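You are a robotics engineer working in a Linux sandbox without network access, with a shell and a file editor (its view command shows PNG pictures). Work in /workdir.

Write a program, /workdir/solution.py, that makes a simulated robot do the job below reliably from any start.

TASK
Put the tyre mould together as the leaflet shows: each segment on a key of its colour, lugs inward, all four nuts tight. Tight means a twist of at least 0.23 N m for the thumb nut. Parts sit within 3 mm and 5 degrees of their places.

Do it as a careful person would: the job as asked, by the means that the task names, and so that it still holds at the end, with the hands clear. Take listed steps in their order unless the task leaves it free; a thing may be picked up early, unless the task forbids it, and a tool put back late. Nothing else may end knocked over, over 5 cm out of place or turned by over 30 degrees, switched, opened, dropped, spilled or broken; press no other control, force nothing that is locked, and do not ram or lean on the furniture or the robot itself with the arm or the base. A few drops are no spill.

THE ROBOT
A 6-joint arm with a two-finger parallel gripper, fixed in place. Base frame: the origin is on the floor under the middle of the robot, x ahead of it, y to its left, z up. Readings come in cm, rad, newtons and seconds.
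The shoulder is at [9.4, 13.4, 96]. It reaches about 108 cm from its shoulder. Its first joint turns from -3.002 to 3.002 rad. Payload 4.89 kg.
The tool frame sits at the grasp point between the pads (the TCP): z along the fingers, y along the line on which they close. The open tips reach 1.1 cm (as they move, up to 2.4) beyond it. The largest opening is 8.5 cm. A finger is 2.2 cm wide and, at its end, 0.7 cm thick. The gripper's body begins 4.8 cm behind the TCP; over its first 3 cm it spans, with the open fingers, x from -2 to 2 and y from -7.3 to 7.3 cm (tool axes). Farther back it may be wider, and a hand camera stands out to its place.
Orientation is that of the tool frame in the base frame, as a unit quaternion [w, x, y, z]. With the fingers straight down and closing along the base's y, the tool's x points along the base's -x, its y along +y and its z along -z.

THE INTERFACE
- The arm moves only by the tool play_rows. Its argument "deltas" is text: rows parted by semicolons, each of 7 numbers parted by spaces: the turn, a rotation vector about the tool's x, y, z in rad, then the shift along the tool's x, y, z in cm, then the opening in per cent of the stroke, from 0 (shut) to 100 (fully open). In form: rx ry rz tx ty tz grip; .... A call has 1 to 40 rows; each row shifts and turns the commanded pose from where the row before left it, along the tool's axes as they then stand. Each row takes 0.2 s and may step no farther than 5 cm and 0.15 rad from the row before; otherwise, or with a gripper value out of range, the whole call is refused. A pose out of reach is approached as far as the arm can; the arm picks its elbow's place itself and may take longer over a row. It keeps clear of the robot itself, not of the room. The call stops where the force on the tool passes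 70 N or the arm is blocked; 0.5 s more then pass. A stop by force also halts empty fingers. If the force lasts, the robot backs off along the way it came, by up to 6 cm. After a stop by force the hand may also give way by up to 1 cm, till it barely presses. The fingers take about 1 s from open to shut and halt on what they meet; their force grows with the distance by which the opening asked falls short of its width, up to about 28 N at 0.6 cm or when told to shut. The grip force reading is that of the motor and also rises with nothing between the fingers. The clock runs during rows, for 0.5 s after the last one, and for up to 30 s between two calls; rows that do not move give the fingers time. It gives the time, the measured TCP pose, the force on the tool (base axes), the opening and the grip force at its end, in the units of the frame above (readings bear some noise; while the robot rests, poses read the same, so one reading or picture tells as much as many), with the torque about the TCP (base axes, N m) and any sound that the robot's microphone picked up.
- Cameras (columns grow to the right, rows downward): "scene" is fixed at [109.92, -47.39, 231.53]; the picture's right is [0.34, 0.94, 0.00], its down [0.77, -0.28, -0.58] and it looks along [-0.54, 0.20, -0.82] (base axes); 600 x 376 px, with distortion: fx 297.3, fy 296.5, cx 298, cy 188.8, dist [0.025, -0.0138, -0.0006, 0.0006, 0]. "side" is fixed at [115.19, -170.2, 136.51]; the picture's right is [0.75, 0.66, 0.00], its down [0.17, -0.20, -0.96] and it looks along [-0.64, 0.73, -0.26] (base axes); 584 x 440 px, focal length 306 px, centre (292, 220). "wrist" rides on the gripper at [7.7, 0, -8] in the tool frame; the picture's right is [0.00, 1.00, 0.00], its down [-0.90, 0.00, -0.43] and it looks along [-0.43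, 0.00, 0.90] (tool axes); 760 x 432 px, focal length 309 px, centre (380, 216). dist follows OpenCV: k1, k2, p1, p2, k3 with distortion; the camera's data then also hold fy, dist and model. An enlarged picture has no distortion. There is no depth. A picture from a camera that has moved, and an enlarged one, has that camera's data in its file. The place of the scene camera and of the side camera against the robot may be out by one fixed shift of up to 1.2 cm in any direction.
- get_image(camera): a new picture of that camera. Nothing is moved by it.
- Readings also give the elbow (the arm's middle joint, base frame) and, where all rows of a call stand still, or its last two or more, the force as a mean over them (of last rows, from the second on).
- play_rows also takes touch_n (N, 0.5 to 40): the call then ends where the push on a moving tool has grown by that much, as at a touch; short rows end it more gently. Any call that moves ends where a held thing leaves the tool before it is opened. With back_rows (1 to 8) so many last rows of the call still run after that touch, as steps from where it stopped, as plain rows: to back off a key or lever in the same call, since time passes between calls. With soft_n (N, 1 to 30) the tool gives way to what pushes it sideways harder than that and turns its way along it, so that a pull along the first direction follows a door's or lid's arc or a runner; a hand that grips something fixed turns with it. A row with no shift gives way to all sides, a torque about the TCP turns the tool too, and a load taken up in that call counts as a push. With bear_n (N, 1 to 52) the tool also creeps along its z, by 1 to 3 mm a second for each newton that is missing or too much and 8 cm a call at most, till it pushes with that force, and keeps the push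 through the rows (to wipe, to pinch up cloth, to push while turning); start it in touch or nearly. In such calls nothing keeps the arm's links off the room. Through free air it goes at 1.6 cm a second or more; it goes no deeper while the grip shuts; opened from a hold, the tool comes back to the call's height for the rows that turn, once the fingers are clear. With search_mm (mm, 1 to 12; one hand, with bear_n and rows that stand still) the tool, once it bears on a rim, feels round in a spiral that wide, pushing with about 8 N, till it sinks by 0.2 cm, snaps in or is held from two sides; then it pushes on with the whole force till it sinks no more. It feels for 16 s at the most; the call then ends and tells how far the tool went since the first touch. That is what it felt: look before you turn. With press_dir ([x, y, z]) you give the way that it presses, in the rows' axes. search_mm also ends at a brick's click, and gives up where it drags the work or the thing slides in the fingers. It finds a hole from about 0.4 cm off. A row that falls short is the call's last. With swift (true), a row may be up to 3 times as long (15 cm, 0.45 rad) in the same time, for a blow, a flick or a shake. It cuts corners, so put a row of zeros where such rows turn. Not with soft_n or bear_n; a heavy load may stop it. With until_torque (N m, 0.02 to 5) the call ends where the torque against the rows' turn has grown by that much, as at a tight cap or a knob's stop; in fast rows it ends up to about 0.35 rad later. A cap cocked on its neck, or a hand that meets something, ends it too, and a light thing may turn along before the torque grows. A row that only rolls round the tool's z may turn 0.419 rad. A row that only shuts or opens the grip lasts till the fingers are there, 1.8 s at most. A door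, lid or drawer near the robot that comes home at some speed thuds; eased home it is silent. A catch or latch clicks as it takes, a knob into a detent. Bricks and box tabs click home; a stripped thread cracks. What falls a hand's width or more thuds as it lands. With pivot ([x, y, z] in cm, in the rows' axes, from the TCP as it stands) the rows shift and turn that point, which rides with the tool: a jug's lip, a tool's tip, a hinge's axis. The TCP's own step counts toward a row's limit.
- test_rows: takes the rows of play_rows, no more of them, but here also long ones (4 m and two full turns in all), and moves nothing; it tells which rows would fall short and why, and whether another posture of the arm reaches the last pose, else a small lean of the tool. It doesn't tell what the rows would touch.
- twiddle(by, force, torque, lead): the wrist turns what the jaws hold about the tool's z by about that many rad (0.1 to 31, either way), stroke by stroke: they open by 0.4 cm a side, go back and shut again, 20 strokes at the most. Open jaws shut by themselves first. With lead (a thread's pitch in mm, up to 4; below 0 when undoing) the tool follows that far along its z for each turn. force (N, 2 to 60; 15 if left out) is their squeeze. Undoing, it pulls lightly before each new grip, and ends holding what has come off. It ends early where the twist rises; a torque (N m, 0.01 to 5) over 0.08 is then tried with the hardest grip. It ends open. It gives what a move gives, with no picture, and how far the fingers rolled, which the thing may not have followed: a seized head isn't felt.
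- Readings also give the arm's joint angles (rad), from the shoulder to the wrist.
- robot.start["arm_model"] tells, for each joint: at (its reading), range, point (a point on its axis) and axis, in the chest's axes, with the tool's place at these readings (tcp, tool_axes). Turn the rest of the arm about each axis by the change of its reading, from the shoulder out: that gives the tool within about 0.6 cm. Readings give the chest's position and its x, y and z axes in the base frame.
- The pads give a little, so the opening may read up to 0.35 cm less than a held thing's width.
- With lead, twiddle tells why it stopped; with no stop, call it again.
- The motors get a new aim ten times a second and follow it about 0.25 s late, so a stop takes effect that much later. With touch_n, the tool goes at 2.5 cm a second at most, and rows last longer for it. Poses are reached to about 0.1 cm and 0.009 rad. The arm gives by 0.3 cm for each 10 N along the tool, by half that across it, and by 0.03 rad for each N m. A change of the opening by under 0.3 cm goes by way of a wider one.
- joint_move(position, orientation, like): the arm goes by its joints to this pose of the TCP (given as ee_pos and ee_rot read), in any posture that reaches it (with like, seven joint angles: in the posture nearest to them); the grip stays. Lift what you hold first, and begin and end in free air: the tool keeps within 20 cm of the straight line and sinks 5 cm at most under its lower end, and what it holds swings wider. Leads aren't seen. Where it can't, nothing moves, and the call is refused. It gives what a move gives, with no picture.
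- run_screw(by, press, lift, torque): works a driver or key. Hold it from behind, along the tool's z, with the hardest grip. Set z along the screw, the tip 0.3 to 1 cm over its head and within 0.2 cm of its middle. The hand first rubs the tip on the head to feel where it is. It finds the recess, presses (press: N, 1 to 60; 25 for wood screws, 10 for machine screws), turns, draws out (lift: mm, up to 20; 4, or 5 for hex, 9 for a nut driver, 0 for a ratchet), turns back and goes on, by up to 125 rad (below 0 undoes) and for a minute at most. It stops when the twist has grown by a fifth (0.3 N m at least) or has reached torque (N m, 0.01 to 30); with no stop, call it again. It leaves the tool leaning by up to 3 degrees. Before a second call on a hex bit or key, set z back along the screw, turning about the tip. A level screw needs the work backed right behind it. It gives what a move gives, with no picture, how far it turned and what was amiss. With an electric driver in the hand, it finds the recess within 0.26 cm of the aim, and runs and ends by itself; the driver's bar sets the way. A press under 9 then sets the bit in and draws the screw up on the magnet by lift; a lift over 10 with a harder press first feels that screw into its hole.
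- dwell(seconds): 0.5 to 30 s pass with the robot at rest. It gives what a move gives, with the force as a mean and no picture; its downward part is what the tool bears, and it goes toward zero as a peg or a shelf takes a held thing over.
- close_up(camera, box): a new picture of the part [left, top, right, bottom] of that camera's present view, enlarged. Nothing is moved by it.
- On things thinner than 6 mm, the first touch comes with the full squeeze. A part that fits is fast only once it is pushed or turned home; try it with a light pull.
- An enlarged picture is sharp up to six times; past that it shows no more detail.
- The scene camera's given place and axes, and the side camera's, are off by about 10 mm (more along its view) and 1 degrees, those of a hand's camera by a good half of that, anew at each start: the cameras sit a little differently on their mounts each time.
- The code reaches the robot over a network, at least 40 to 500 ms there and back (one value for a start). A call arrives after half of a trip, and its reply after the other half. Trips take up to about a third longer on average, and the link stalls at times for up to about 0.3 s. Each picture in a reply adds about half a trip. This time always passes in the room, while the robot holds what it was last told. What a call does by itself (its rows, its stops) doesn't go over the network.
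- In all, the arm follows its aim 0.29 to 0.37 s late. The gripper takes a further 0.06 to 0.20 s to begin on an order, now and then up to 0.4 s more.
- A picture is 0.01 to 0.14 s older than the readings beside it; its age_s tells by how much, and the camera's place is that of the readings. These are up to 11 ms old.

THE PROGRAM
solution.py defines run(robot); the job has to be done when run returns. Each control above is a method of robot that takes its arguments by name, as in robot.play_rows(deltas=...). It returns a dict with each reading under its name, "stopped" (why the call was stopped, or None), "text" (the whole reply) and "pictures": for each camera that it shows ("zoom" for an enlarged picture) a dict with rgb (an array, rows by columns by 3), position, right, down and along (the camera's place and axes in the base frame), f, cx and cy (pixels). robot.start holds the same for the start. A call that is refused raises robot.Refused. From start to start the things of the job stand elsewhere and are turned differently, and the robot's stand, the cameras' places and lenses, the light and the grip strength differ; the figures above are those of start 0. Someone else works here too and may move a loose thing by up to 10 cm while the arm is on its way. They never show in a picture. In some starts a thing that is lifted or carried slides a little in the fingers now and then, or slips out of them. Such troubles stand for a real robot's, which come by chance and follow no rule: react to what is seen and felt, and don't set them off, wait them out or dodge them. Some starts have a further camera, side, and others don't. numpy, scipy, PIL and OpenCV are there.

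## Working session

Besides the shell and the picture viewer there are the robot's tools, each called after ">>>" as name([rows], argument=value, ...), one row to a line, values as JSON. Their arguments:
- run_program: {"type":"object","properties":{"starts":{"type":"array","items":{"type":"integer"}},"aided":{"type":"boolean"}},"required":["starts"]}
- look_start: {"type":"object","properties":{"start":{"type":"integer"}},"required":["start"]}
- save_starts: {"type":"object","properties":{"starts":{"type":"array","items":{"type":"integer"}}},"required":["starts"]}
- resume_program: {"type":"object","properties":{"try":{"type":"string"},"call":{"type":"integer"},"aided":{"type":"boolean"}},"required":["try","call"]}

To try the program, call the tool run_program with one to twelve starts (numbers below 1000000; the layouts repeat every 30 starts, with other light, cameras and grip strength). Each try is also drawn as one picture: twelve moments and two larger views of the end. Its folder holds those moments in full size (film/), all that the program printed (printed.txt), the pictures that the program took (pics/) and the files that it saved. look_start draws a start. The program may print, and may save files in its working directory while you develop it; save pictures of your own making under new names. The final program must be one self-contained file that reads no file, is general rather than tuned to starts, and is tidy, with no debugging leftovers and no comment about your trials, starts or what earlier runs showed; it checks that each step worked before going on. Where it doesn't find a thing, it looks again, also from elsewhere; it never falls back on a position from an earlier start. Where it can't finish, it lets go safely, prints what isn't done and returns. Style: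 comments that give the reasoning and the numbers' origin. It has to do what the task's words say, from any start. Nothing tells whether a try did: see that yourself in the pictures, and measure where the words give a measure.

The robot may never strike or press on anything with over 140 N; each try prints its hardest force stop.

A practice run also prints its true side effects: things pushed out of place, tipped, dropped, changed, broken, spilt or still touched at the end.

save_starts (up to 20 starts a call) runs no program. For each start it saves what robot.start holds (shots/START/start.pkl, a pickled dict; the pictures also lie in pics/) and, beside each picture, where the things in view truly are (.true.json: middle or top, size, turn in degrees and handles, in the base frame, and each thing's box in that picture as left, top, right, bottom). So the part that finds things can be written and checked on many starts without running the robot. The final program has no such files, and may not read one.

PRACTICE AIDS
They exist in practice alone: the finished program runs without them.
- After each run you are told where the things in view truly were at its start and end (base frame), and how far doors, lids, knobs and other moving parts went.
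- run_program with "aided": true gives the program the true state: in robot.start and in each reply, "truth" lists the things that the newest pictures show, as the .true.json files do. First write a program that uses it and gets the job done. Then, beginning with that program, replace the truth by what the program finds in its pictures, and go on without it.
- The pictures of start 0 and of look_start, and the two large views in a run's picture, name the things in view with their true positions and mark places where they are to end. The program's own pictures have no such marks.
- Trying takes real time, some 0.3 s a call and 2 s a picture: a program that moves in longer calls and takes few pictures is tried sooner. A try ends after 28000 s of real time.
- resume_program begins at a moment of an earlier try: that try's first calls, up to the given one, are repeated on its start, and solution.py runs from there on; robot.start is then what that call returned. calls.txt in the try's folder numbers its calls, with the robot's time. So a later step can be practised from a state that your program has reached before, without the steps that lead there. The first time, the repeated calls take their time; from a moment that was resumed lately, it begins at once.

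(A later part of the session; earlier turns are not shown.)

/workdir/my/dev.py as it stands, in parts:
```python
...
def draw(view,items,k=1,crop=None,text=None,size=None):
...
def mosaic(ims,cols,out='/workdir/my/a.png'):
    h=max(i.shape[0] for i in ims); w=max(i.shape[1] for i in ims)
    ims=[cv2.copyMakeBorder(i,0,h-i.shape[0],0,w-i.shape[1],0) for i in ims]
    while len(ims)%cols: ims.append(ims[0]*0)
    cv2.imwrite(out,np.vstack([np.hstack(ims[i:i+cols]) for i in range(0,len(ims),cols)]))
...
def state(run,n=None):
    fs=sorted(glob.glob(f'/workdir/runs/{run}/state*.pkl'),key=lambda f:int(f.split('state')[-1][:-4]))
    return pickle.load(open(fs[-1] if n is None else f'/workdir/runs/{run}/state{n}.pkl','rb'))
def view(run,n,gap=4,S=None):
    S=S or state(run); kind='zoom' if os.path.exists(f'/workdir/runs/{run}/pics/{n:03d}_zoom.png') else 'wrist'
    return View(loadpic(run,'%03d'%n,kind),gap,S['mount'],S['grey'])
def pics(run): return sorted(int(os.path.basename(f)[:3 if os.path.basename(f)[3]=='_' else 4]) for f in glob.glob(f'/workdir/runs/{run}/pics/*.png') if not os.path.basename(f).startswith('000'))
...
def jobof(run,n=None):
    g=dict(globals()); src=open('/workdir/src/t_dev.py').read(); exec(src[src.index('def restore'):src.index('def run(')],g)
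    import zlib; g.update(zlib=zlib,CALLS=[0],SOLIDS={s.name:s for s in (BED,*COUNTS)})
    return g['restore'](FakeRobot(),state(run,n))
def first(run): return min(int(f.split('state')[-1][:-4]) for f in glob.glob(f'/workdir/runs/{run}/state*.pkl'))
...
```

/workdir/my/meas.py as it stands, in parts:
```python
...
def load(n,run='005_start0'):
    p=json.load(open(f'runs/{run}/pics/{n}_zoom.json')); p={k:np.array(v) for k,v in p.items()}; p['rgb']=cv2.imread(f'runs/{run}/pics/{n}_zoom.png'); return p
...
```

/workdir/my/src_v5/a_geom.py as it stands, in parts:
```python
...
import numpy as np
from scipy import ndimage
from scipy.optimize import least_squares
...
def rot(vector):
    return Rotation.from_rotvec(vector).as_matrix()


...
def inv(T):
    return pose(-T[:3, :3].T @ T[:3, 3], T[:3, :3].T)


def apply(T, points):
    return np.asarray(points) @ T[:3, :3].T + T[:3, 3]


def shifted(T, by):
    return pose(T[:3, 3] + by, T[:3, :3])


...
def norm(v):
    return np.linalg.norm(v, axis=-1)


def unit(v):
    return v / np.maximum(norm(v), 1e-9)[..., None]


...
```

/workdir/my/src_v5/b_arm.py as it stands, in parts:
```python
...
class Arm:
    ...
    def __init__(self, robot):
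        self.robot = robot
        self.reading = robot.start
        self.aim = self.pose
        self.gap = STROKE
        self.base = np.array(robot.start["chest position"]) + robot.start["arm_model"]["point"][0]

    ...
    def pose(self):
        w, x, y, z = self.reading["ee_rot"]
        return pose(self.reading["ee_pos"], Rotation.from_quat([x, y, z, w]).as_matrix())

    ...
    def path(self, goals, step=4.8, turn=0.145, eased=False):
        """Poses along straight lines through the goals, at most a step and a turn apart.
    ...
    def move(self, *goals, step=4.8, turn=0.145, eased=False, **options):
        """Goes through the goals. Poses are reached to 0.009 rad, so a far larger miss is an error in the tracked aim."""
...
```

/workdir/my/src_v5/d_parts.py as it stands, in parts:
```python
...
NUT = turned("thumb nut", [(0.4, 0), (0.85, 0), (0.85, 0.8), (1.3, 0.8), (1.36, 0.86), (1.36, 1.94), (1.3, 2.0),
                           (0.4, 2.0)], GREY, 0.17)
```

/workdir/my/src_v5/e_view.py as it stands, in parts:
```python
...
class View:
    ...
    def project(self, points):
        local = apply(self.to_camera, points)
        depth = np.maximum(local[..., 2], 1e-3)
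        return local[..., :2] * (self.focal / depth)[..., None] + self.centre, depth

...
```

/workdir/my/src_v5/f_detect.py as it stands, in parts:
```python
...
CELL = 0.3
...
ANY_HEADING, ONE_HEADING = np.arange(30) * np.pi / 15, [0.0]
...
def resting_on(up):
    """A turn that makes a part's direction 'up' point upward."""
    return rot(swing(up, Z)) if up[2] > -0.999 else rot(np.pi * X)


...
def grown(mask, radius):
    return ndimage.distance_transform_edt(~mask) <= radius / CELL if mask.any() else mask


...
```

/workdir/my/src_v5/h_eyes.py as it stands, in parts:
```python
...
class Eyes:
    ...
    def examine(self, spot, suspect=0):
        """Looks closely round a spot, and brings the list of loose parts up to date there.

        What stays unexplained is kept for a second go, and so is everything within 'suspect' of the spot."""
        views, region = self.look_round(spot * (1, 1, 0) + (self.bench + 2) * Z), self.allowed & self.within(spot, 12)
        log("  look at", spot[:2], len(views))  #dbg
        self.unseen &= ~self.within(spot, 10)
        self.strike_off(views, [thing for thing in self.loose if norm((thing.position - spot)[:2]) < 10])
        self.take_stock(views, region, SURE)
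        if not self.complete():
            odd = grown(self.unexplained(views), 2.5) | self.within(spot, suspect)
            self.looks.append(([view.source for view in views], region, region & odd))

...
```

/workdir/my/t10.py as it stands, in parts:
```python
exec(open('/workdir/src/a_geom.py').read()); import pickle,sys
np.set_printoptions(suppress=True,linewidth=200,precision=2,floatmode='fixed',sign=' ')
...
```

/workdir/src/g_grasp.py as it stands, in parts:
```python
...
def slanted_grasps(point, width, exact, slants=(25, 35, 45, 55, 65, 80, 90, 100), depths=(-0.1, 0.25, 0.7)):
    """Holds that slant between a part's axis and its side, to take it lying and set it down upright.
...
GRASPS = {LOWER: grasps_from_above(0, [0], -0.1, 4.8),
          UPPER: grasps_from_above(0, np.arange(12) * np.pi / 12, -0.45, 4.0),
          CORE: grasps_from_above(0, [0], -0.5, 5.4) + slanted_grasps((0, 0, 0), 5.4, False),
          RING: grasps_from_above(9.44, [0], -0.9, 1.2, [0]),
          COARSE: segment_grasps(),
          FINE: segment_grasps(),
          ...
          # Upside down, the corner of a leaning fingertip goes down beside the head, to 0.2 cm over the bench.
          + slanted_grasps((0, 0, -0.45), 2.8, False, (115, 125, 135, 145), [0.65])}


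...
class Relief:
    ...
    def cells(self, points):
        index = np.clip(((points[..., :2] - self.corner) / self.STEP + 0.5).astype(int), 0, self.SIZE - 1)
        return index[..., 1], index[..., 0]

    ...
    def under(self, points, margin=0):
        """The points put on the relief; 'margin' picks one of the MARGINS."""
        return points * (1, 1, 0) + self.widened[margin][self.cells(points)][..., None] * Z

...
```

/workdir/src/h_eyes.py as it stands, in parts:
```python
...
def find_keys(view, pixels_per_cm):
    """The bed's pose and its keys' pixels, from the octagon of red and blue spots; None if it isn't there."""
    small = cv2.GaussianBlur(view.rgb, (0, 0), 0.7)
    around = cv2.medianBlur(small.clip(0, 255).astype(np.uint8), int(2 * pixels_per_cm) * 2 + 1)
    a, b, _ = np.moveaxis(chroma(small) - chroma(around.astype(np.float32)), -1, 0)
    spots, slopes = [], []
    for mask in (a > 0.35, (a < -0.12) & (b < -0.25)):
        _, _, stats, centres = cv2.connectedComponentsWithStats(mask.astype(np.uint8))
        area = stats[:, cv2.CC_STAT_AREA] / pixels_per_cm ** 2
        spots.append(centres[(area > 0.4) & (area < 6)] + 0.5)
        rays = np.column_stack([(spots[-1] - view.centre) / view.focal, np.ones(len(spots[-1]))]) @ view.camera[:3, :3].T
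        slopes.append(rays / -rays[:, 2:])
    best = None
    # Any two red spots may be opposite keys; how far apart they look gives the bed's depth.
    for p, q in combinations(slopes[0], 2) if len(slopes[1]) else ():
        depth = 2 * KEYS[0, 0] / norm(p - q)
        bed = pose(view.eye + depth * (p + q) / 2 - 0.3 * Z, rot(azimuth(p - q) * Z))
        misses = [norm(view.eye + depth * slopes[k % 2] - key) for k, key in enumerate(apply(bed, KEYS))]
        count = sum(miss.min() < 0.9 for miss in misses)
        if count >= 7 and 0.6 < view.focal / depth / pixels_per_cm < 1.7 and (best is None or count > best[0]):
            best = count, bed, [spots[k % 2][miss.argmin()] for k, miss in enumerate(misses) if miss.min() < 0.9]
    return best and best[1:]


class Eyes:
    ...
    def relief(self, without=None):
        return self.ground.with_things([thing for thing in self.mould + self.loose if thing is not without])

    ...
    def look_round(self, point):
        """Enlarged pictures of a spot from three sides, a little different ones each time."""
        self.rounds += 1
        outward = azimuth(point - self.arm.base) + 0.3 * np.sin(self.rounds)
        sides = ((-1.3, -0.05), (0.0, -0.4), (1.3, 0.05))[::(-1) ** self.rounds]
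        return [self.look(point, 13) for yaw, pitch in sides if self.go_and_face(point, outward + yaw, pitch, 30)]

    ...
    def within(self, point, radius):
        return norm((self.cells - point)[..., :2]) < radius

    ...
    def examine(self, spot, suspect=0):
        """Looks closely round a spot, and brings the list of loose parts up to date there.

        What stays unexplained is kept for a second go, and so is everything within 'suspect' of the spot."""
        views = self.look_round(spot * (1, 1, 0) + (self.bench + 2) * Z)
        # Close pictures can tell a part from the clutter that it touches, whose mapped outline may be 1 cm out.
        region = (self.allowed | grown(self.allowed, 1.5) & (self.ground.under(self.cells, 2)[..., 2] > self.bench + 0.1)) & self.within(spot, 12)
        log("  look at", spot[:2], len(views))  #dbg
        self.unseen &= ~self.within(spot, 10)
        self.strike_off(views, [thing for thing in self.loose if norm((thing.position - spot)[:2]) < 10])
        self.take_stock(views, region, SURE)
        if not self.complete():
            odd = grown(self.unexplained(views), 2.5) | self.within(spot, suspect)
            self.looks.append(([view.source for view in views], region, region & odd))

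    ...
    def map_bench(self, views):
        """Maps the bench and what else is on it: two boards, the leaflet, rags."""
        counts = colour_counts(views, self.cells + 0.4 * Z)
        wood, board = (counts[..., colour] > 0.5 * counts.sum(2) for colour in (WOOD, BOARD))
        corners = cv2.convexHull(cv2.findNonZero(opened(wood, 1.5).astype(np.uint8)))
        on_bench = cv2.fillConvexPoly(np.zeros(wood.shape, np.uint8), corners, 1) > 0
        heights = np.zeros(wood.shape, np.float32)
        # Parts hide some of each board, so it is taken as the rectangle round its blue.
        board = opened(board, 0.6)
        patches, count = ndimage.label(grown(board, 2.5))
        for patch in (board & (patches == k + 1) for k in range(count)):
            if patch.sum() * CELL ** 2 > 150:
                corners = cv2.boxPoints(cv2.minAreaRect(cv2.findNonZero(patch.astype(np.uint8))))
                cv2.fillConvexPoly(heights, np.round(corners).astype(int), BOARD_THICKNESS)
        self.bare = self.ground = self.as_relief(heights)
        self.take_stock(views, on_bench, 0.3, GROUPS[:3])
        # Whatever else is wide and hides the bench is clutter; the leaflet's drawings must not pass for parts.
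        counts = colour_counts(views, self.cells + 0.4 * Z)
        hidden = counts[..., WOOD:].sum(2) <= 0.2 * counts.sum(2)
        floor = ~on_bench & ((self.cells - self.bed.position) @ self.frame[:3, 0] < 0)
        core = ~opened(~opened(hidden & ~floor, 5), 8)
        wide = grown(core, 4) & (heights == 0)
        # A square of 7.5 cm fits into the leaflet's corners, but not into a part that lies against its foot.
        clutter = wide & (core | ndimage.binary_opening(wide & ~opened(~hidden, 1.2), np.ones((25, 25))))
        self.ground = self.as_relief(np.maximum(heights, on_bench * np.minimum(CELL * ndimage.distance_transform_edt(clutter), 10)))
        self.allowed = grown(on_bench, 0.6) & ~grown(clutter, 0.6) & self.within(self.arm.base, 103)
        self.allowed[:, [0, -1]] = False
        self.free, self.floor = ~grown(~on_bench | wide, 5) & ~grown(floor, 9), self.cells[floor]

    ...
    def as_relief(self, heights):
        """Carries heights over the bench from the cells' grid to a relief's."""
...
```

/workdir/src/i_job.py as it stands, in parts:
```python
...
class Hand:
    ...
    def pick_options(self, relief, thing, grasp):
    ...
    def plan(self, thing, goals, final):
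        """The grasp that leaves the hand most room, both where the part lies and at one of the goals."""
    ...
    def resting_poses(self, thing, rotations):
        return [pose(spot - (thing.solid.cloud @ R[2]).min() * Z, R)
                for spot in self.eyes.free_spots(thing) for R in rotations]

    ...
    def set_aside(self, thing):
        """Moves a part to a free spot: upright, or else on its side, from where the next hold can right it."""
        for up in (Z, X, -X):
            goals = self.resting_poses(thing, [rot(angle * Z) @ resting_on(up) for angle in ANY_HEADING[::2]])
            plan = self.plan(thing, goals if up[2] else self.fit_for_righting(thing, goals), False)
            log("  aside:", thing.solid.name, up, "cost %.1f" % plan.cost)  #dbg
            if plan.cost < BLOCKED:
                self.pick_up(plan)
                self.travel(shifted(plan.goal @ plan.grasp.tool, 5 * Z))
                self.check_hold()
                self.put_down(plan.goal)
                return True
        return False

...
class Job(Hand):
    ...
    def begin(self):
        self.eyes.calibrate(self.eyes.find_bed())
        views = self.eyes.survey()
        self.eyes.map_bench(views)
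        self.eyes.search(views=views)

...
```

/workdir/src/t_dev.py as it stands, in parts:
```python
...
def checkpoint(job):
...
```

View /workdir/my/a.png

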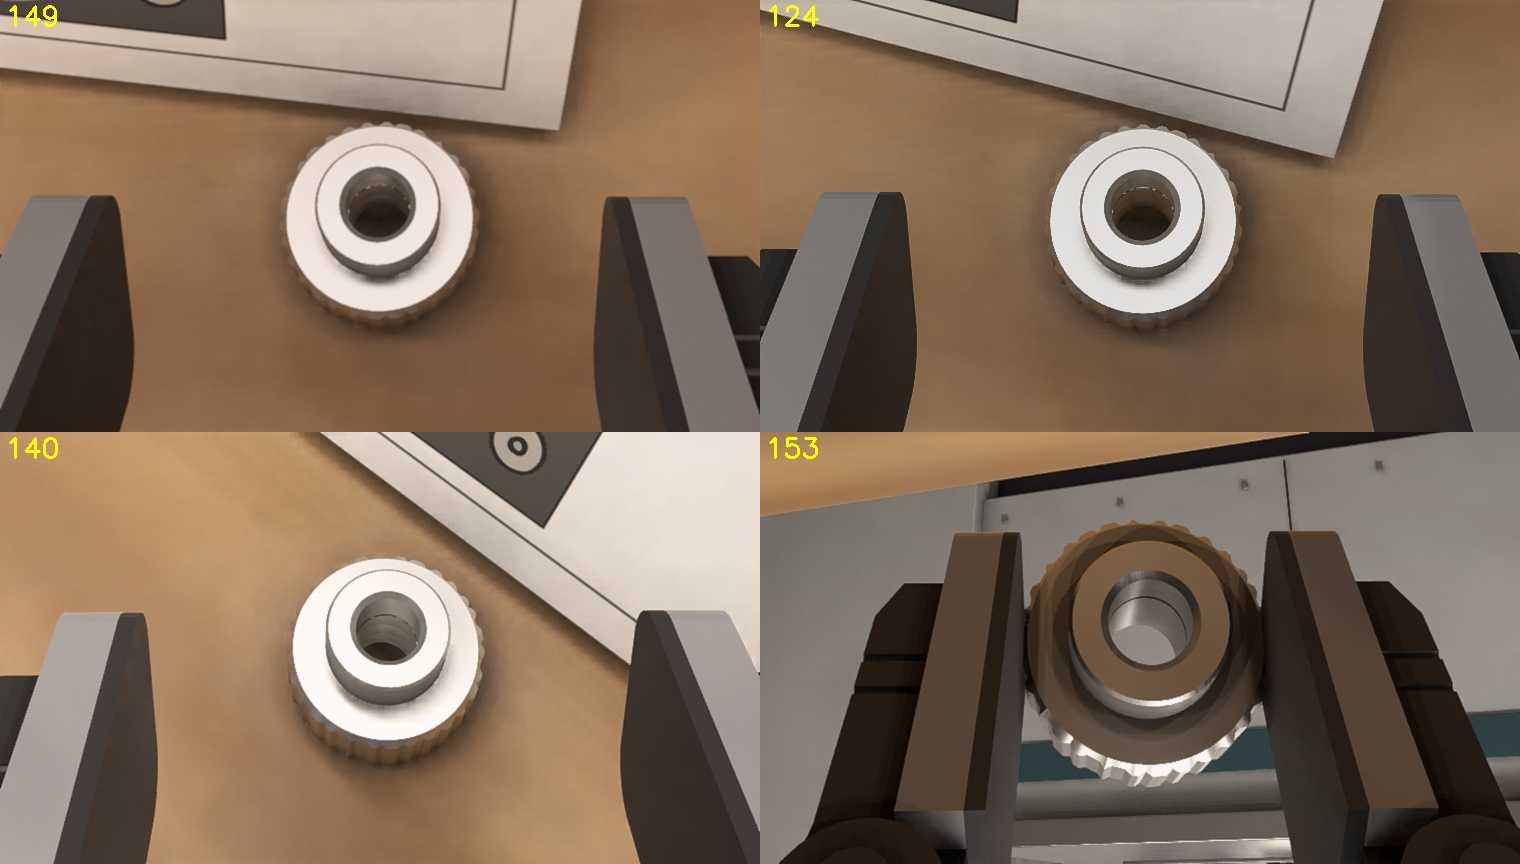

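```bash
cd /workdir; python3 - <<'E'
import json,glob,numpy as np
for s in range(30):
    T={}
    for f in glob.glob(f'shots/{s}/pics/*.true.json'):
        for x in json.load(open(f))['things']: T[(x['name'],tuple(x['centre']))]=x
    L=[x for x in T.values() if 'leaflet' in x['name']]
    if s in(8,23): print(L)
    if not L: print(s,'no leaflet'); continue
    L=L[0]; a=np.radians(L['yaw']); u=np.array([np.cos(a),np.sin(a)]); v=np.array([-u[1],u[0]])
    if v@np.array(L['centre'][:2])<0: v=-v
    out=[]
    for x in T.values():
        d=np.array(x['centre'][:2])-L['centre'][:2]
        if any(k in x['name'] for k in('nut','bush','segment','core')) and abs(d@u)<25 and d@v>-16: out.append((x['name'][-7:],round(d@u,1),round(d@v,1),x.get('tilt')))
    print(s,L['size'],L['yaw'],L.get('tilt'),out)
E
```

```text
0 no leaflet
1 no leaflet
2 no leaflet
3 no leaflet
4 no leaflet
5 no leaflet
6 no leaflet
7 no leaflet
[]
8 no leaflet
9 no leaflet
10 no leaflet
11 no leaflet
12 no leaflet
13 no leaflet
14 no leaflet
15 no leaflet
16 no leaflet
17 no leaflet
18 no leaflet
19 no leaflet
20 no leaflet
21 no leaflet
22 no leaflet
[]
23 no leaflet
24 no leaflet
25 no leaflet
26 no leaflet
27 no leaflet
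28 no leaflet
29 no leaflet
```

```bash
cd /workdir; cat > my/s_x.py <<'E'
job.begin(); e = job.eyes
checkpoint(job)
nut = [t for t in e.loose if t.solid is NUT and t.T[2, 2] < -0.9][0]
print([ (t.solid.name, t.position) for t in e.loose if norm(t.position - nut.position) < 16])
e.look_round(nut.position + 6 * e.frame[:3, 0])
print([x for x in robot.get_image(camera="wrist")["truth"] if "leaf" in x["name"]])
E
grep -h -o "leaflet middle[^;]*" -r runs/*/printed.txt | head -3; grep -l leaflet runs/042_start8/pics/*.json | head -3; ls runs/042_start8/pics | sed -n 1,12p; grep -l "leaflet" -r shots --include=*.json | head
```

```text
000_scene.json
000_scene.png
000_side.json
000_side.png
000_wrist.json
000_wrist.png
002_wrist.json
002_wrist.png
006_zoom.json
006_zoom.png
009_zoom.json
009_zoom.png
```

```bash
cd /workdir; python3 - <<'E'
import cv2,numpy as np
ims=[cv2.imread(f'shots/{s}/pics/000_side.png') for s in (8,23)]
print([None if i is None else i.shape for i in ims])
import glob; print(glob.glob('runs/042_start8/film/*'))
E
```

```text
[(440, 584, 3), (440, 584, 3)]
['runs/042_start8/film/09_226s.png', 'runs/042_start8/film/01_15s.png', 'runs/042_start8/film/02_41s.png', 'runs/042_start8/film/05_112s.png', 'runs/042_start8/film/10_267s.png', 'runs/042_start8/film/00_0s.png', 'runs/042_start8/film/04_94s.png', 'runs/042_start8/film/07_162s.png', 'runs/042_start8/film/03_68s.png', 'runs/042_start8/film/11_310s.png', 'runs/042_start8/film/08_191s.png', 'runs/042_start8/film/06_135s.png']
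```

```bash
cd /workdir; cat > my/t29.py <<'E'
exec(open('/workdir/my/dev.py').read())
for run in sys.argv[1:]:
    S=state(run,first(run)); job=jobof(run,first(run)); e=job.eyes
    ns=[n for n in pics(run) if n<70 and os.path.exists(f'runs/{run}/pics/{n:03d}_wrist.png')][1:]
    V=[view(run,n,8.5,S) for n in ns]; sift=cv2.SIFT_create(); F=[sift.detectAndCompute(cv2.cvtColor(v.rgb.astype(np.uint8),cv2.COLOR_RGB2GRAY),None) for v in V]; P=[]
    for i,j in combinations(range(len(V)),2):
        for m,n in cv2.BFMatcher().knnMatch(F[i][1],F[j][1],k=2):
            if m.distance<.7*n.distance:
                r=[unit(v.camera[:3,:3]@np.append((np.array(k.pt)+.5-v.centre)/v.focal,1)) for v,k in((V[i],F[i][0][m.queryIdx]),(V[j],F[j][0][m.trainIdx]))]
                t=np.linalg.lstsq(np.stack([r[0],-r[1]],1),V[j].eye-V[i].eye,rcond=None)[0]; a,b=V[i].eye+t[0]*r[0],V[j].eye+t[1]*r[1]
                if norm(a-b)<.2 and t.min()>12: P.append((a+b)/2)
    P=np.array(P); L=apply(inv(e.frame),P); k=(L[:,0]>12)&(L[:,2]>2)&(L[:,2]<35)&(abs(L[:,1])<35); L=L[k]; P=P[k]; best=None; rng=np.random.default_rng(0)
    for _ in range(500):
        s=rng.choice(len(L),3,replace=False); c=np.linalg.lstsq(np.c_[L[s,:2],np.ones(3)],L[s,2],rcond=None)[0]; i=abs(np.c_[L[:,:2],np.ones(len(L))]@c-L[:,2])<.3
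        if best is None or i.sum()>best.sum(): best=i
    c=np.linalg.lstsq(np.c_[L[best,:2],np.ones(best.sum())],L[best,2],rcond=None)[0]
    h=e.ground.under(P[best])[:,2]-e.bench
    print(run,best.sum(),'of',len(L),'slope %.2f'%norm(c[:2]),'foot x %.1f'%(-c[2]/c[0]),'z',L[best,2].min().round(1),L[best,2].max().round(1),'y',L[best,1].min().round(),L[best,1].max().round(),' map at z=3,6,10,15:',[np.median(h[abs(L[best,2]-z)<1.5]).round(1) for z in(3,6,10,15) if (abs(L[best,2]-z)<1.5).any()])
E
python3 my/t29.py 041_start23 021_start8 041_start14 041_start19 021_start5 041_start24
```

```text
041_start23 117 of 134 slope 1.72 foot x 21.1 z 2.1 15.5 y -22.0 17.0  map at z=3,6,10,15: [np.float64(2.1), np.float64(3.5), np.float64(6.0), np.float64(5.2)]
021_start8 18 of 37 slope 1.77 foot x 21.9 z 2.4 14.9 y -17.0 14.0  map at z=3,6,10,15: [np.float64(2.1), np.float64(2.7), np.float64(5.0), np.float64(8.4)]
041_start14 39 of 49 slope 1.70 foot x 24.1 z 2.2 13.0 y -18.0 16.0  map at z=3,6,10,15: [np.float64(1.2), np.float64(3.4), np.float64(5.4)]
041_start19 34 of 47 slope 1.76 foot x 24.0 z 4.2 13.3 y -19.0 18.0  map at z=3,6,10,15: [np.float64(2.1), np.float64(3.1), np.float64(4.5)]
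021_start5 12 of 12 slope 1.66 foot x 24.6 z 2.1 12.8 y -12.0 20.0  map at z=3,6,10,15: [np.float64(1.4), np.float64(2.9), np.float64(5.4)]
041_start24 17 of 26 slope 1.72 foot x 22.5 z 2.0 12.5 y -15.0 17.0  map at z=3,6,10,15: [np.float64(0.9), np.float64(2.9), np.float64(5.7)]
```

```bash
cd /workdir; cat > my/s_x.py <<'E'
arm = job.arm; arm.gap = 4.3
print(arm.pose)
for k in range(12):
    s = arm.move(shifted(arm.aim, -0.2 * Z), step=0.2); r = arm.reading
    print(k, r["ee_pos"], r["wrist_force"], r["ft_torque"], s)
    if norm(np.array(r["wrist_force"])) > 8: break
robot.get_image(camera="wrist")
for cam in ("scene", "side"):
    p = robot.get_image(camera=cam)["pictures"][cam]
    d = np.stack([p["right"], p["down"], p["along"]]) @ (arm.pose[:3, 3] - p["position"]); u, v = p["cx"] + p["f"] * d[0] / d[2], p["cy"] + p["f"] * d[1] / d[2]
    robot.close_up(camera=cam, box=[int(u - 50), int(v - 45), int(u + 50), int(v + 20)])
E
sed -i 's/self.base = np.array(robot.start\["chest position"\]) + robot.start\["arm_model"\]\["point"\]\[0\]/&/' src/b_arm.py
python3 my/build.py dev runs/021_start8/$(ls runs/021_start8 | grep state | sort -V | head -1) my/s_x.py; sed -i '1i arm = job.arm; arm.reading = robot.r.start; arm.aim = arm.pose' my/s_x.py; python3 my/build.py dev runs/021_start8/$(ls runs/021_start8 | grep state | sort -V | head -1) my/s_x.py; sed -n 147,156p runs/042_start8/calls.txt
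```

```text
147 191.5 s test_rows
148 199.0 s play_rows
149 199.1 s close_up
150 201.5 s play_rows
151 202.5 s play_rows
152 203.5 s play_rows
153 204.4 s play_rows
154 206.0 s play_rows
155 206.5 s test_rows
156 212.7 s play_rows
```

>>> resume_program(try="042_start8", call=153)

```text
start 8: the program ran to its end; ended at 213 s after 12 calls; force stops 0; side effects: tm nut is still touched; picture: runs/043_start8/film.png
truly, at the start (base frame, cm): keyed bed middle [51.6, 36.2, 78.4], turned -44.0 degrees; lower sidewall plate middle [77.8, 15.1, 75.9], turned -45.0 degrees; bead core middle [35.2, 25.2, 75.1], turned 118.0 degrees; closing ring middle [77.8, 15.1, 76.0], turned -45.0 degrees; upper sidewall plate middle [30.7, 70.4, 76.6], turned -155.0 degrees; coarse tread segment middle [29.8, 40.5, 77.0], turned 147.0 degrees; fine tread segment middle [65.2, 8.1, 77.0], turned -45.0 degrees; coarse tread segment middle [25.5, 35.4, 77.0], turned 135.0 degrees; fine tread segment middle [76.2, -9.2, 76.2], turned -19.0 degrees; coarse tread segment middle [25.4, 49.6, 77.0], turned 37.0 degrees; fine tread segment middle [60.8, 3.7, 77.0], turned -45.0 degrees; coarse tread segment middle [40.0, 49.7, 77.0], turned 93.0 degrees; fine tread segment middle [67.6, -3.0, 77.0], turned -45.0 degrees; distance bush middle [42.4, 18.4, 76.2], turned -21.0 degrees; distance bush middle [43.1, 61.3, 77.0], turned 58.0 degrees; distance bush middle [63.2, 45.7, 76.2], turned 80.0 degrees
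truly, at the end (base frame, cm): keyed bed middle [51.6, 36.2, 78.4], turned -44.0 degrees; lower sidewall plate middle [77.8, 15.1, 75.9], turned -45.0 degrees; bead core middle [35.2, 25.2, 75.1], turned 118.0 degrees; closing ring middle [77.8, 15.1, 76.0], turned -45.0 degrees; upper sidewall plate middle [30.7, 70.4, 76.6], turned -155.0 degrees; coarse tread segment middle [29.8, 40.5, 77.0], turned 147.0 degrees; fine tread segment middle [65.2, 8.1, 77.0], turned -45.0 degrees; coarse tread segment middle [25.5, 35.4, 77.0], turned 135.0 degrees; fine tread segment middle [76.2, -9.2, 76.2], turned -19.0 degrees; coarse tread segment middle [25.4, 49.6, 77.0], turned 37.0 degrees; fine tread segment middle [60.8, 3.7, 77.0], turned -45.0 degrees; coarse tread segment middle [40.0, 49.7, 77.0], turned 93.0 degrees; fine tread segment middle [67.6, -3.0, 77.0], turned -45.0 degrees; distance bush middle [33.0, 46.6, 77.0], turned -138.0 degrees; distance bush middle [42.4, 18.4, 76.2], turned -21.0 degrees; distance bush middle [43.1, 61.3, 77.0], turned 58.0 degrees
[[ 0.49  0.72  0.5  76.4 ]
 [ 0.5  -0.7   0.52 35.33]
 [ 0.72 -0.   -0.7  79.2 ]
 [ 0.    0.    0.    1.  ]]
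0 [76.54, 35.32, 78.98] [0.0, 0.1, -0.6] [0.01, 0.03, 0.0] None
1 [76.53, 35.34, 78.81] [0.1, 0.5, -0.5] [0.02, -0.04, 0.0] None
2 [76.52, 35.32, 78.56] [-0.3, 0.9, 0.1] [0.01, 0.02, -0.03] None
3 [76.55, 35.33, 78.35] [-0.8, -0.8, 0.0] [-0.04, -0.04, 0.0] None
4 [76.48, 35.26, 78.29] [0.6, 1.9, 3.9] [0.0, -0.08, 0.01] None
5 [76.48, 35.27, 78.27] [0.3, -0.1, 5.9] [-0.08, -0.12, 0.03] None
6 [76.49, 35.24, 78.25] [0.0, -0.3, 10.2] [-0.07, -0.2, -0.05] None
real 19 cpu 3 robot 213 MB 339
```

```bash
cd /workdir; ls runs/043_start8/pics | tail -8; python3 - <<'E'
import cv2,glob,numpy as np
fs=sorted(glob.glob('/workdir/runs/043_start8/pics/*.png'))[-5:]; print(fs)
ims=[cv2.resize(cv2.imread(f),(700,440)) for f in (fs[0],fs[2],fs[4])]; ims.append(ims[0]*0)
cv2.imwrite('/workdir/my/a.png',np.vstack([np.hstack(ims[:2]),np.hstack(ims[2:])]))
E
grep found runs/042_start8/log.txt | grep nut
```

```text
188_scene.json
188_scene.png
189_zoom.json
189_zoom.png
190_side.json
190_side.png
191_zoom.json
191_zoom.png
['/workdir/runs/043_start8/pics/187_wrist.png', '/workdir/runs/043_start8/pics/188_scene.png', '/workdir/runs/043_start8/pics/189_zoom.png', '/workdir/runs/043_start8/pics/190_side.png', '/workdir/runs/043_start8/pics/191_zoom.png']
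#65   found thumb nut [74.92 43.48 75.15] tilt 70 score 0.42 
#74   found thumb nut [70.18 29.81 75.96] tilt 1 score 0.64 
#74   found thumb nut [77.38 36.26 75.04] tilt 179 score 0.61 
#83   found thumb nut [60.78 21.13 75.99] tilt 1 score 0.66 
```

View /workdir/my/a.png

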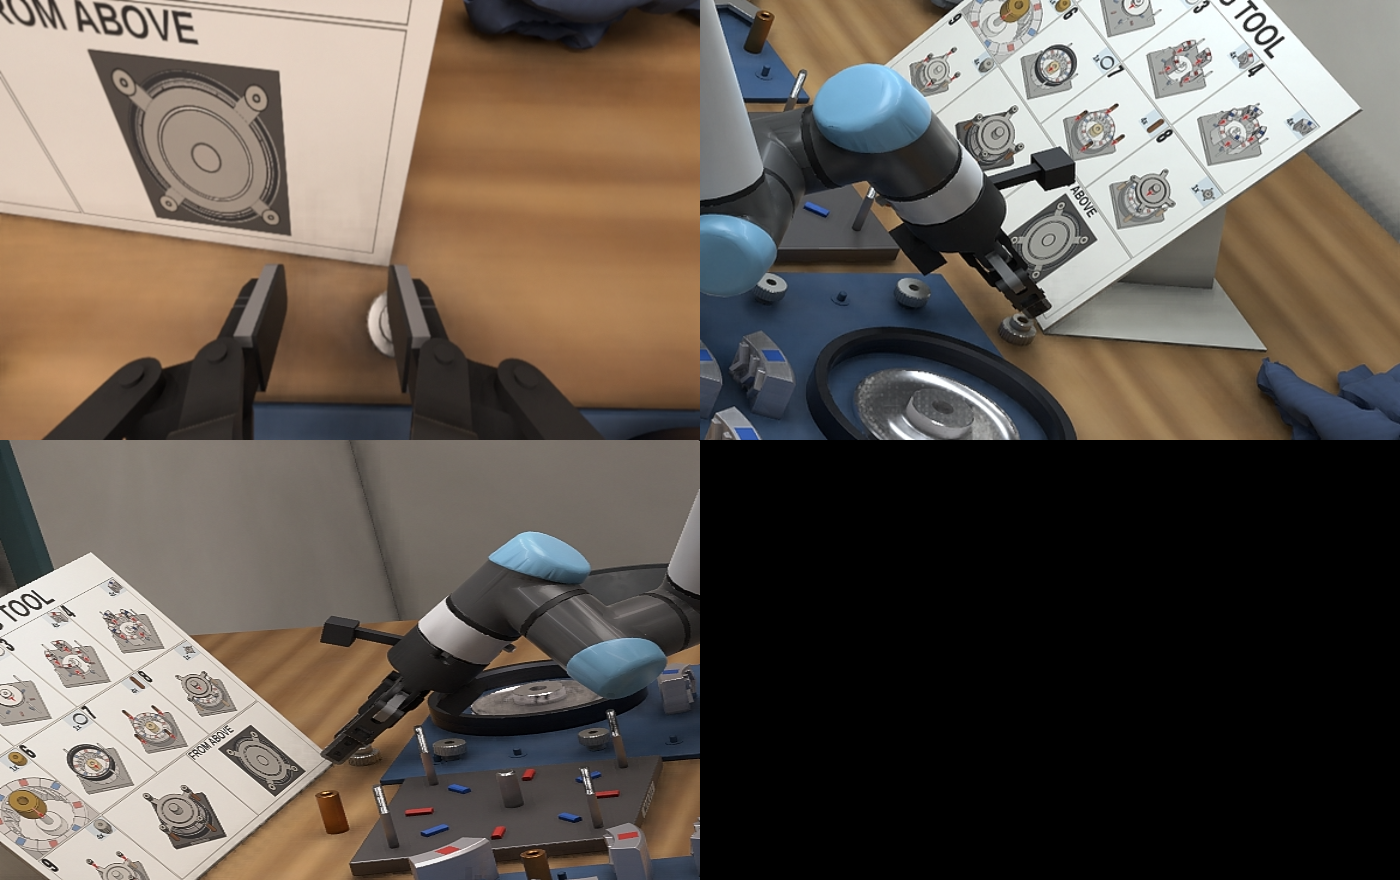

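```bash
cd /workdir; cat > my/sub.py <<'E'
def sub(f,*pairs):
    s=open(f).read()
    for a,b in pairs:
        assert s.count(a)==1,(f,a)
        s=s.replace(a,b)
    open(f,'w').write(s)
E
python3 - <<'E'
exec(open('/workdir/my/sub.py').read())
sub('src/h_eyes.py',
('''        views = self.look_round(spot * (1, 1, 0) + (self.bench + 2) * Z)
        # Close pictures can tell a part from the clutter that it touches, whose mapped outline may be 1 cm out.
        region = (self.allowed | grown(self.allowed, 1.5) & (self.ground.under(self.cells, 2)[..., 2] > self.bench + 0.1)) & self.within(spot, 12)
''','''        views, region = self.look_round(spot * (1, 1, 0) + (self.bench + 2) * Z), self.allowed & self.within(spot, 12)
'''),
('''        floor = ~on_bench & ((self.cells - self.bed.position) @ self.frame[:3, 0] < 0)
''','''        behind = (self.cells - self.bed.position) @ self.frame[:3, 0] > 0
        floor = ~on_bench & ~behind
'''),
('''        self.ground = self.as_relief(np.maximum(heights, on_bench * np.minimum(CELL * ndimage.distance_transform_edt(clutter), 10)))
''','''        # Such a part still makes the outline bulge: up to 1.5 cm is cut from what stands out of the 20 cm round it.
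        depth = np.cumsum(clutter & behind, 0)
        front = (depth == 0).sum(0)
        clutter &= ~behind | (depth > np.clip(ndimage.median_filter(front, int(20 / CELL) | 1) - front, 0, 1.5 / CELL))
        # Clutter is taken to rise like the leaflet: at 60 degrees, to 26 cm.
        ramp = np.clip(np.sqrt(3) * CELL * (ndimage.distance_transform_edt(clutter) - 1), 0, 26)
        self.ground = self.as_relief(np.maximum(heights, ramp * (on_bench | behind & on_bench.any(0))))
'''))
E
cat > my/t30.py <<'E'
exec(open('/workdir/my/dev.py').read())
from multiprocessing import Pool
def one(run):
    S=state(run,first(run)); job=jobof(run,first(run)); e=job.eyes; loose=list(e.loose)
    ns=[n for n in pics(run) if n<70 and os.path.exists(f'runs/{run}/pics/{n:03d}_wrist.png')]; ns=[n for n in ns if n>14][:8]
    V=[view(run,n,8.5,S) for n in ns]; globals()['log']=lambda *a:None
    def costs():
        out=[]
        for t in loose:
            if (t.position-e.bed.position)@e.frame[:3,0]>12:
                rel=e.relief(without=t); out.append(round(min(p.cost for g in GRASPS[t.solid] for p in job.pick_options(rel,t,g)),1))
        return out
    old=costs(); h0=e.ground.under(e.cells)[...,2]-e.bench
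    e.loose=[]; e.map_bench(V); e.loose=loose; h=e.ground.under(e.cells)[...,2]-e.bench
    print(run,[t.solid.name[-4:] for t in loose if (t.position-e.bed.position)@e.frame[:3,0]>12],[float(x) for x in old],[float(x) for x in costs()],flush=True)
    im=cv2.applyColorMap((np.sqrt(h.clip(0,26)/26)*255).astype(np.uint8),cv2.COLORMAP_VIRIDIS); im[e.allowed&~ndimage.binary_erosion(e.allowed)]=(0,255,0)
    k=h0>0.1; im[k&~ndimage.binary_erosion(k)]=(0,0,255)
    for t in loose:
        p=apply(inv(e.frame),t.position); cv2.circle(im,(int((p[1]+69)/CELL),int((p[0]+36)/CELL)),4,(255,255,255),1)
    return cv2.putText(im[::-1,::-1].copy(),run,(3,240),0,.5,(255,255,255))
with Pool(4) as p: mosaic(p.map(one,sys.argv[1:]),3)
E
python3 my/t30.py 041_start23 021_start8 041_start14 041_start19 021_start5 041_start24 041_start15 041_start20 021_start0 021_start7 021_start10 021_start12
```

```text
041_start14 ['late', 'bush', ' nut', ' nut'] [1.9, 0.0, 3.1, 0.1] [1.9, 0.0, 3.1, 0.1]
021_start8 ['bush', ' nut', 'bush'] [0.0, 2.7, 0.0] [0.0, 2.7, 0.0]
041_start23 [' nut', 'core', 'bush'] [2.7, 0.1, 0.0] [2.7, 0.1, 0.0]
041_start19 ['late', ' nut', 'bush'] [2.0, 0.1, 0.0] [2.0, 0.1, 0.0]
021_start5 ['late', ' nut', ' nut'] [0.2, 0.1, 0.5] [0.2, 0.1, 0.5]
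041_start15 ['bush', 'bush'] [0.0, 0.0] [0.0, 0.0]
041_start20 ['late', 'bush', ' nut', 'bush'] [0.2, 0.0, 1.3, 0.0] [0.2, 0.0, 1.3, 0.0]
041_start24 ['bush', 'bush', ' nut', 'bush'] [0.0, 0.0, 0.3, 0.0] [0.0, 0.0, 0.3, 0.2]
021_start0 ['bush', 'bush', ' nut', ' nut'] [0.0, 0.0, 0.0, 0.1] [0.0, 0.0, 0.0, 0.1]
021_start7 ['late', 'bush', ' nut', 'bush'] [0.1, 0.0, 0.0, 0.0] [0.1, 0.0, 0.0, 0.0]
021_start10 ['late', 'bush'] [0.1, 0.0] [0.1, 0.0]
021_start12 [' nut', ' nut', 'bush'] [0.0, 0.2, 0.0] [0.0, 0.2, 0.0]
```

View /workdir/my/a.png

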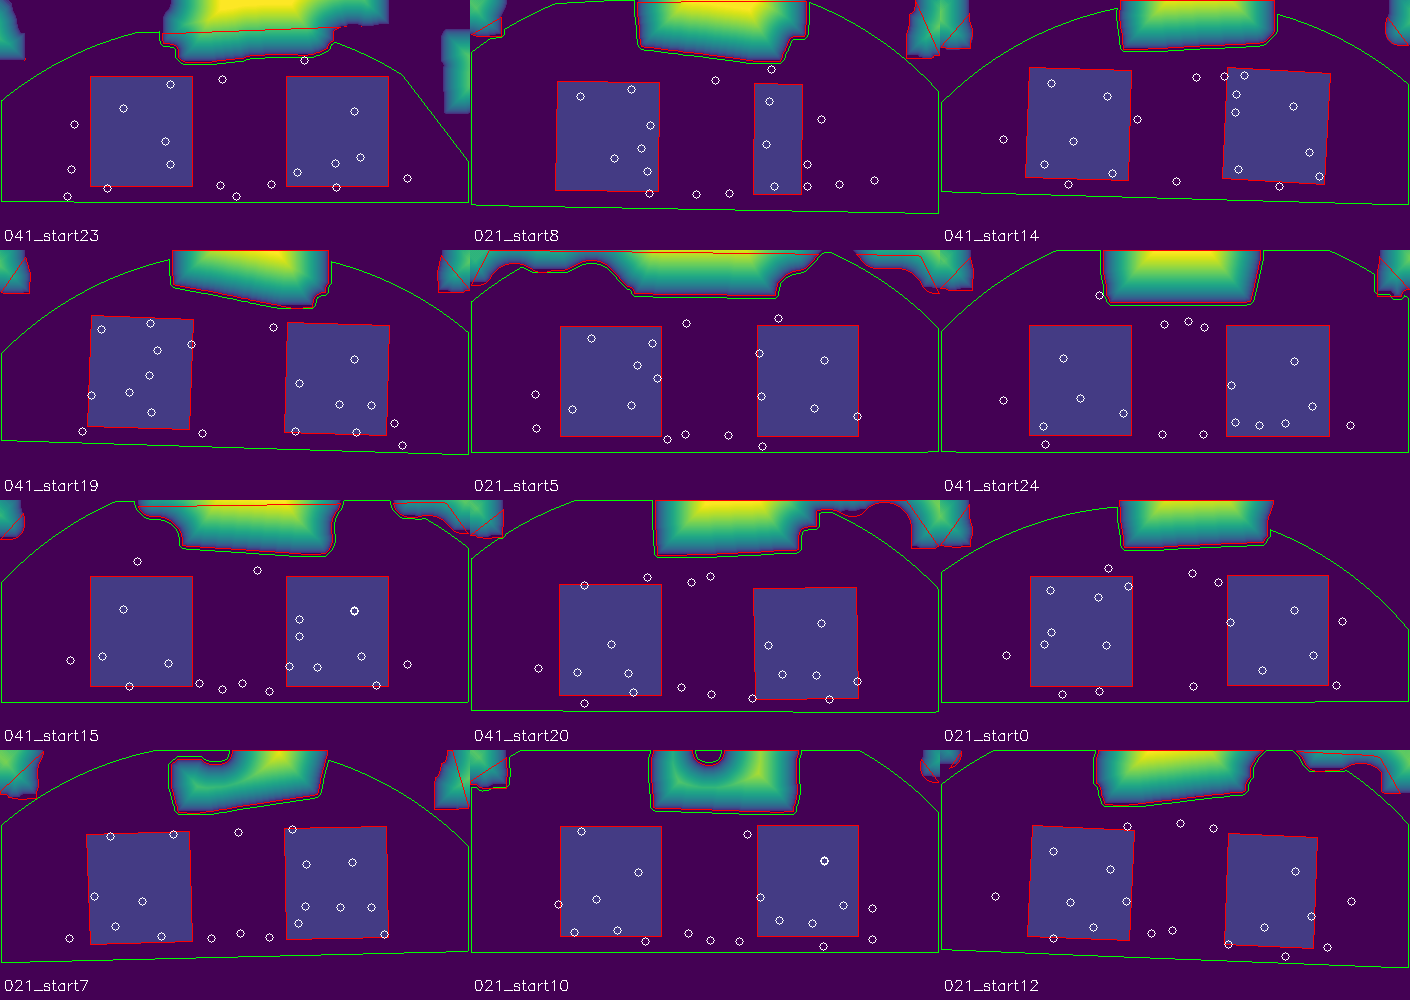

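```bash
cd /workdir; python3 - <<'E'
exec(open('/workdir/my/sub.py').read())
sub('src/h_eyes.py',
('''        # Such a part still makes the outline bulge: up to 1.5 cm is cut from what stands out of the 20 cm round it.
        depth = np.cumsum(clutter & behind, 0)
        front = (depth == 0).sum(0)
        clutter &= ~behind | (depth > np.clip(ndimage.median_filter(front, int(20 / CELL) | 1) - front, 0, 1.5 / CELL))
''','''        # Such a part still makes the outline bulge. The foot is straight, so up to 1.5 cm before its line is cut off.
        depth, columns = np.cumsum(clutter & behind, 0), np.arange(clutter.shape[1])
        front, middle = (depth == 0).sum(0), self.within(self.bed.position, 15).any(0)
        slope, offset = stats.siegelslopes(front[middle], columns[middle])
        clutter &= ~behind | (depth > np.clip(offset + slope * columns - front, 0, 1.5 / CELL))
'''),
('_, _, stats, centres = cv2','_, _, sizes, centres = cv2'),('area = stats[:,','area = sizes[:,'))
sub('src/a_geom.py',('from scipy import ndimage','from scipy import ndimage, stats'))
E
grep -n "stats" src/*.py | cut -c1-120; cat > my/t31.py <<'E'
exec(open('/workdir/my/dev.py').read())
from multiprocessing import Pool
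def one(run):
    S=state(run,first(run)); job=jobof(run,first(run)); e=job.eyes; h0=e.ground.under(e.cells)[...,2]-e.bench
    ns=[n for n in pics(run) if 14<n<70 and os.path.exists(f'runs/{run}/pics/{n:03d}_wrist.png')][:8]
    V=[view(run,n,8.5,S) for n in ns]; globals()['log']=lambda *a:None
    e.loose=[]; e.map_bench(V); h=e.ground.under(e.cells)[...,2]-e.bench; ims=[]
    for v in V[3:5]:
        im=draw(v,[],2)
        for mask,col in ((h0>0.1,(0,0,255)),(h>0.1,(0,255,0))):
            for uv in v.project(e.cells[mask&~ndimage.binary_erosion(mask)])[0]*2:
                if 0<uv[0]<1520 and 0<uv[1]<864: cv2.circle(im,uv.astype(int),1,col,-1)
        c=(v.project(apply(e.frame,(22,0,0)))[0]*2).astype(int); im=cv2.copyMakeBorder(im,400,400,400,400,0)[c[1]+400-110:c[1]+400+110,c[0]+400-380:c[0]+400+380]
        ims.append(im)
    return np.hstack(ims)
with Pool(4) as p: mosaic(p.map(one,sys.argv[1:]),1)
E
python3 my/t31.py 041_start23 021_start8 041_start19 021_start7
```

```text
src/a_geom.py:7:from scipy import ndimage, stats
src/h_eyes.py:350:        slope, offset = stats.siegelslopes(front[middle], columns[middle])
```

View /workdir/my/a.png

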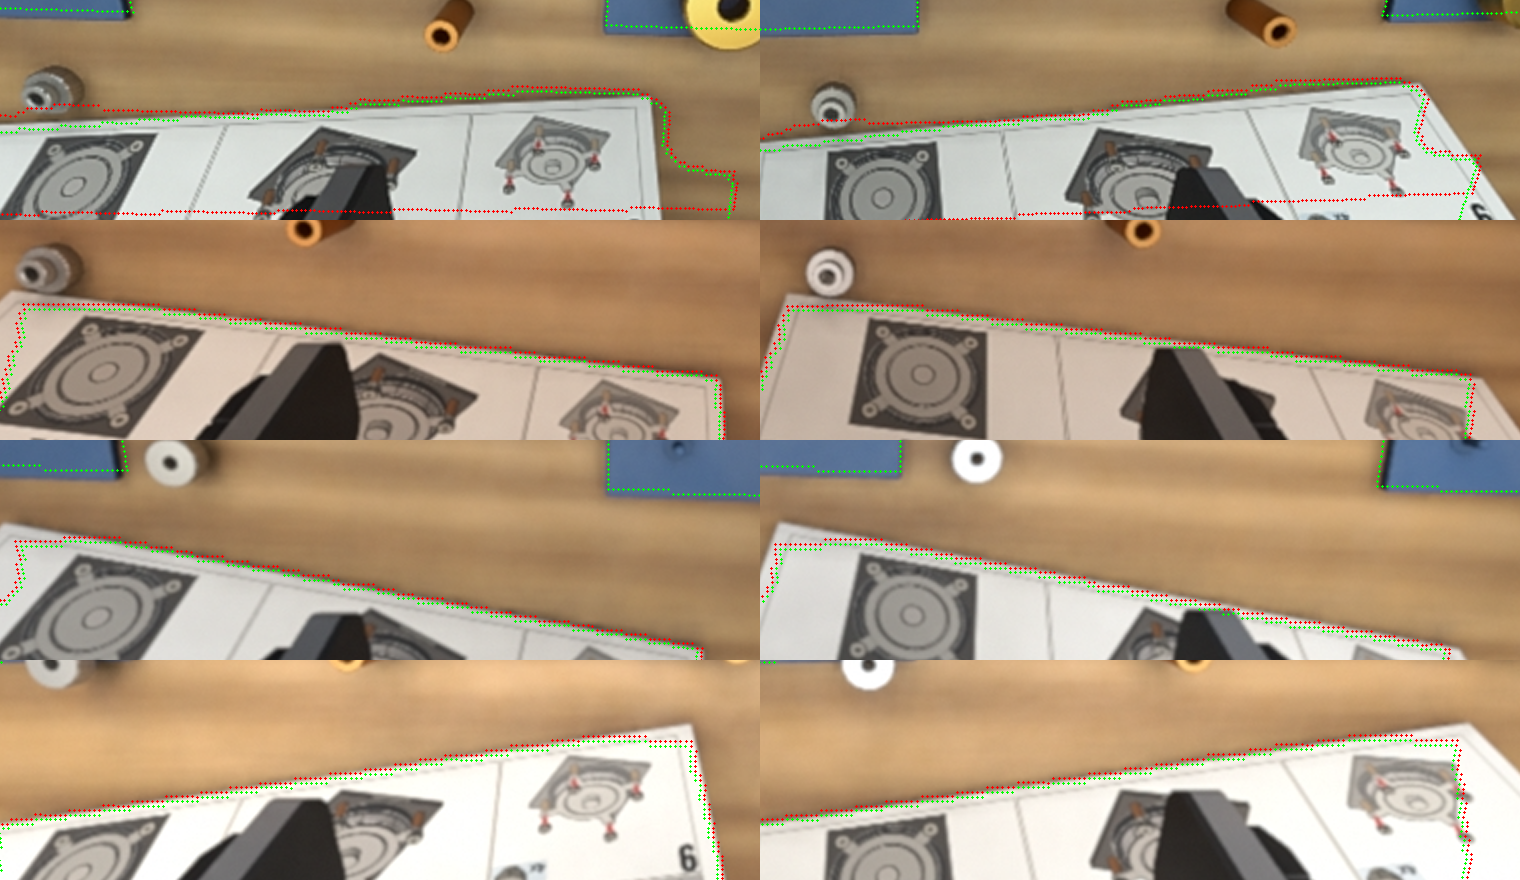

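```bash
cd /workdir; python3 - <<'E'
exec(open('/workdir/my/sub.py').read())
sub('src/h_eyes.py',('np.clip(np.sqrt(3) * CELL * (ndimage.distance_transform_edt(clutter) - 1), 0, 26)','np.minimum(np.sqrt(3) * CELL * ndimage.distance_transform_edt(clutter), 26)'))
sub('src/g_grasp.py',('(115, 125, 135, 145), [0.65])}','(115, 125, 135, 145), [0.65])\n          + slanted_grasps((0, 0, 0.4), 2.8, False, [180], [0.25])}'))
sub('src/i_job.py',('''upright, or else on its side, from where the next hold can right it."""
        for up in (Z, X, -X):''','''upright, or else on its side or its head, from where further holds can right it."""
        for up in (Z, X, -X, -Z):'''))
E
cat > my/t28.py <<'E'
exec(open('/workdir/my/dev.py').read())
job=jobof('041_start23',643); th=job.eyes.loose[0]
goals=job.resting_poses(th,[rot(a*Z)@resting_on(-Z) for a in ANY_HEADING[::2]]); p=job.plan(th,goals,False); print(p.cost,(p.part@p.grasp.tool)[2],(p.goal@p.grasp.tool)[2])
E
python3 my/t28.py; python3 my/build.py dev
```

```text
4.186202978347883 [-0.595  0.004 -0.804 76.825] [-0.574 -0.    -0.819 76.918]
```

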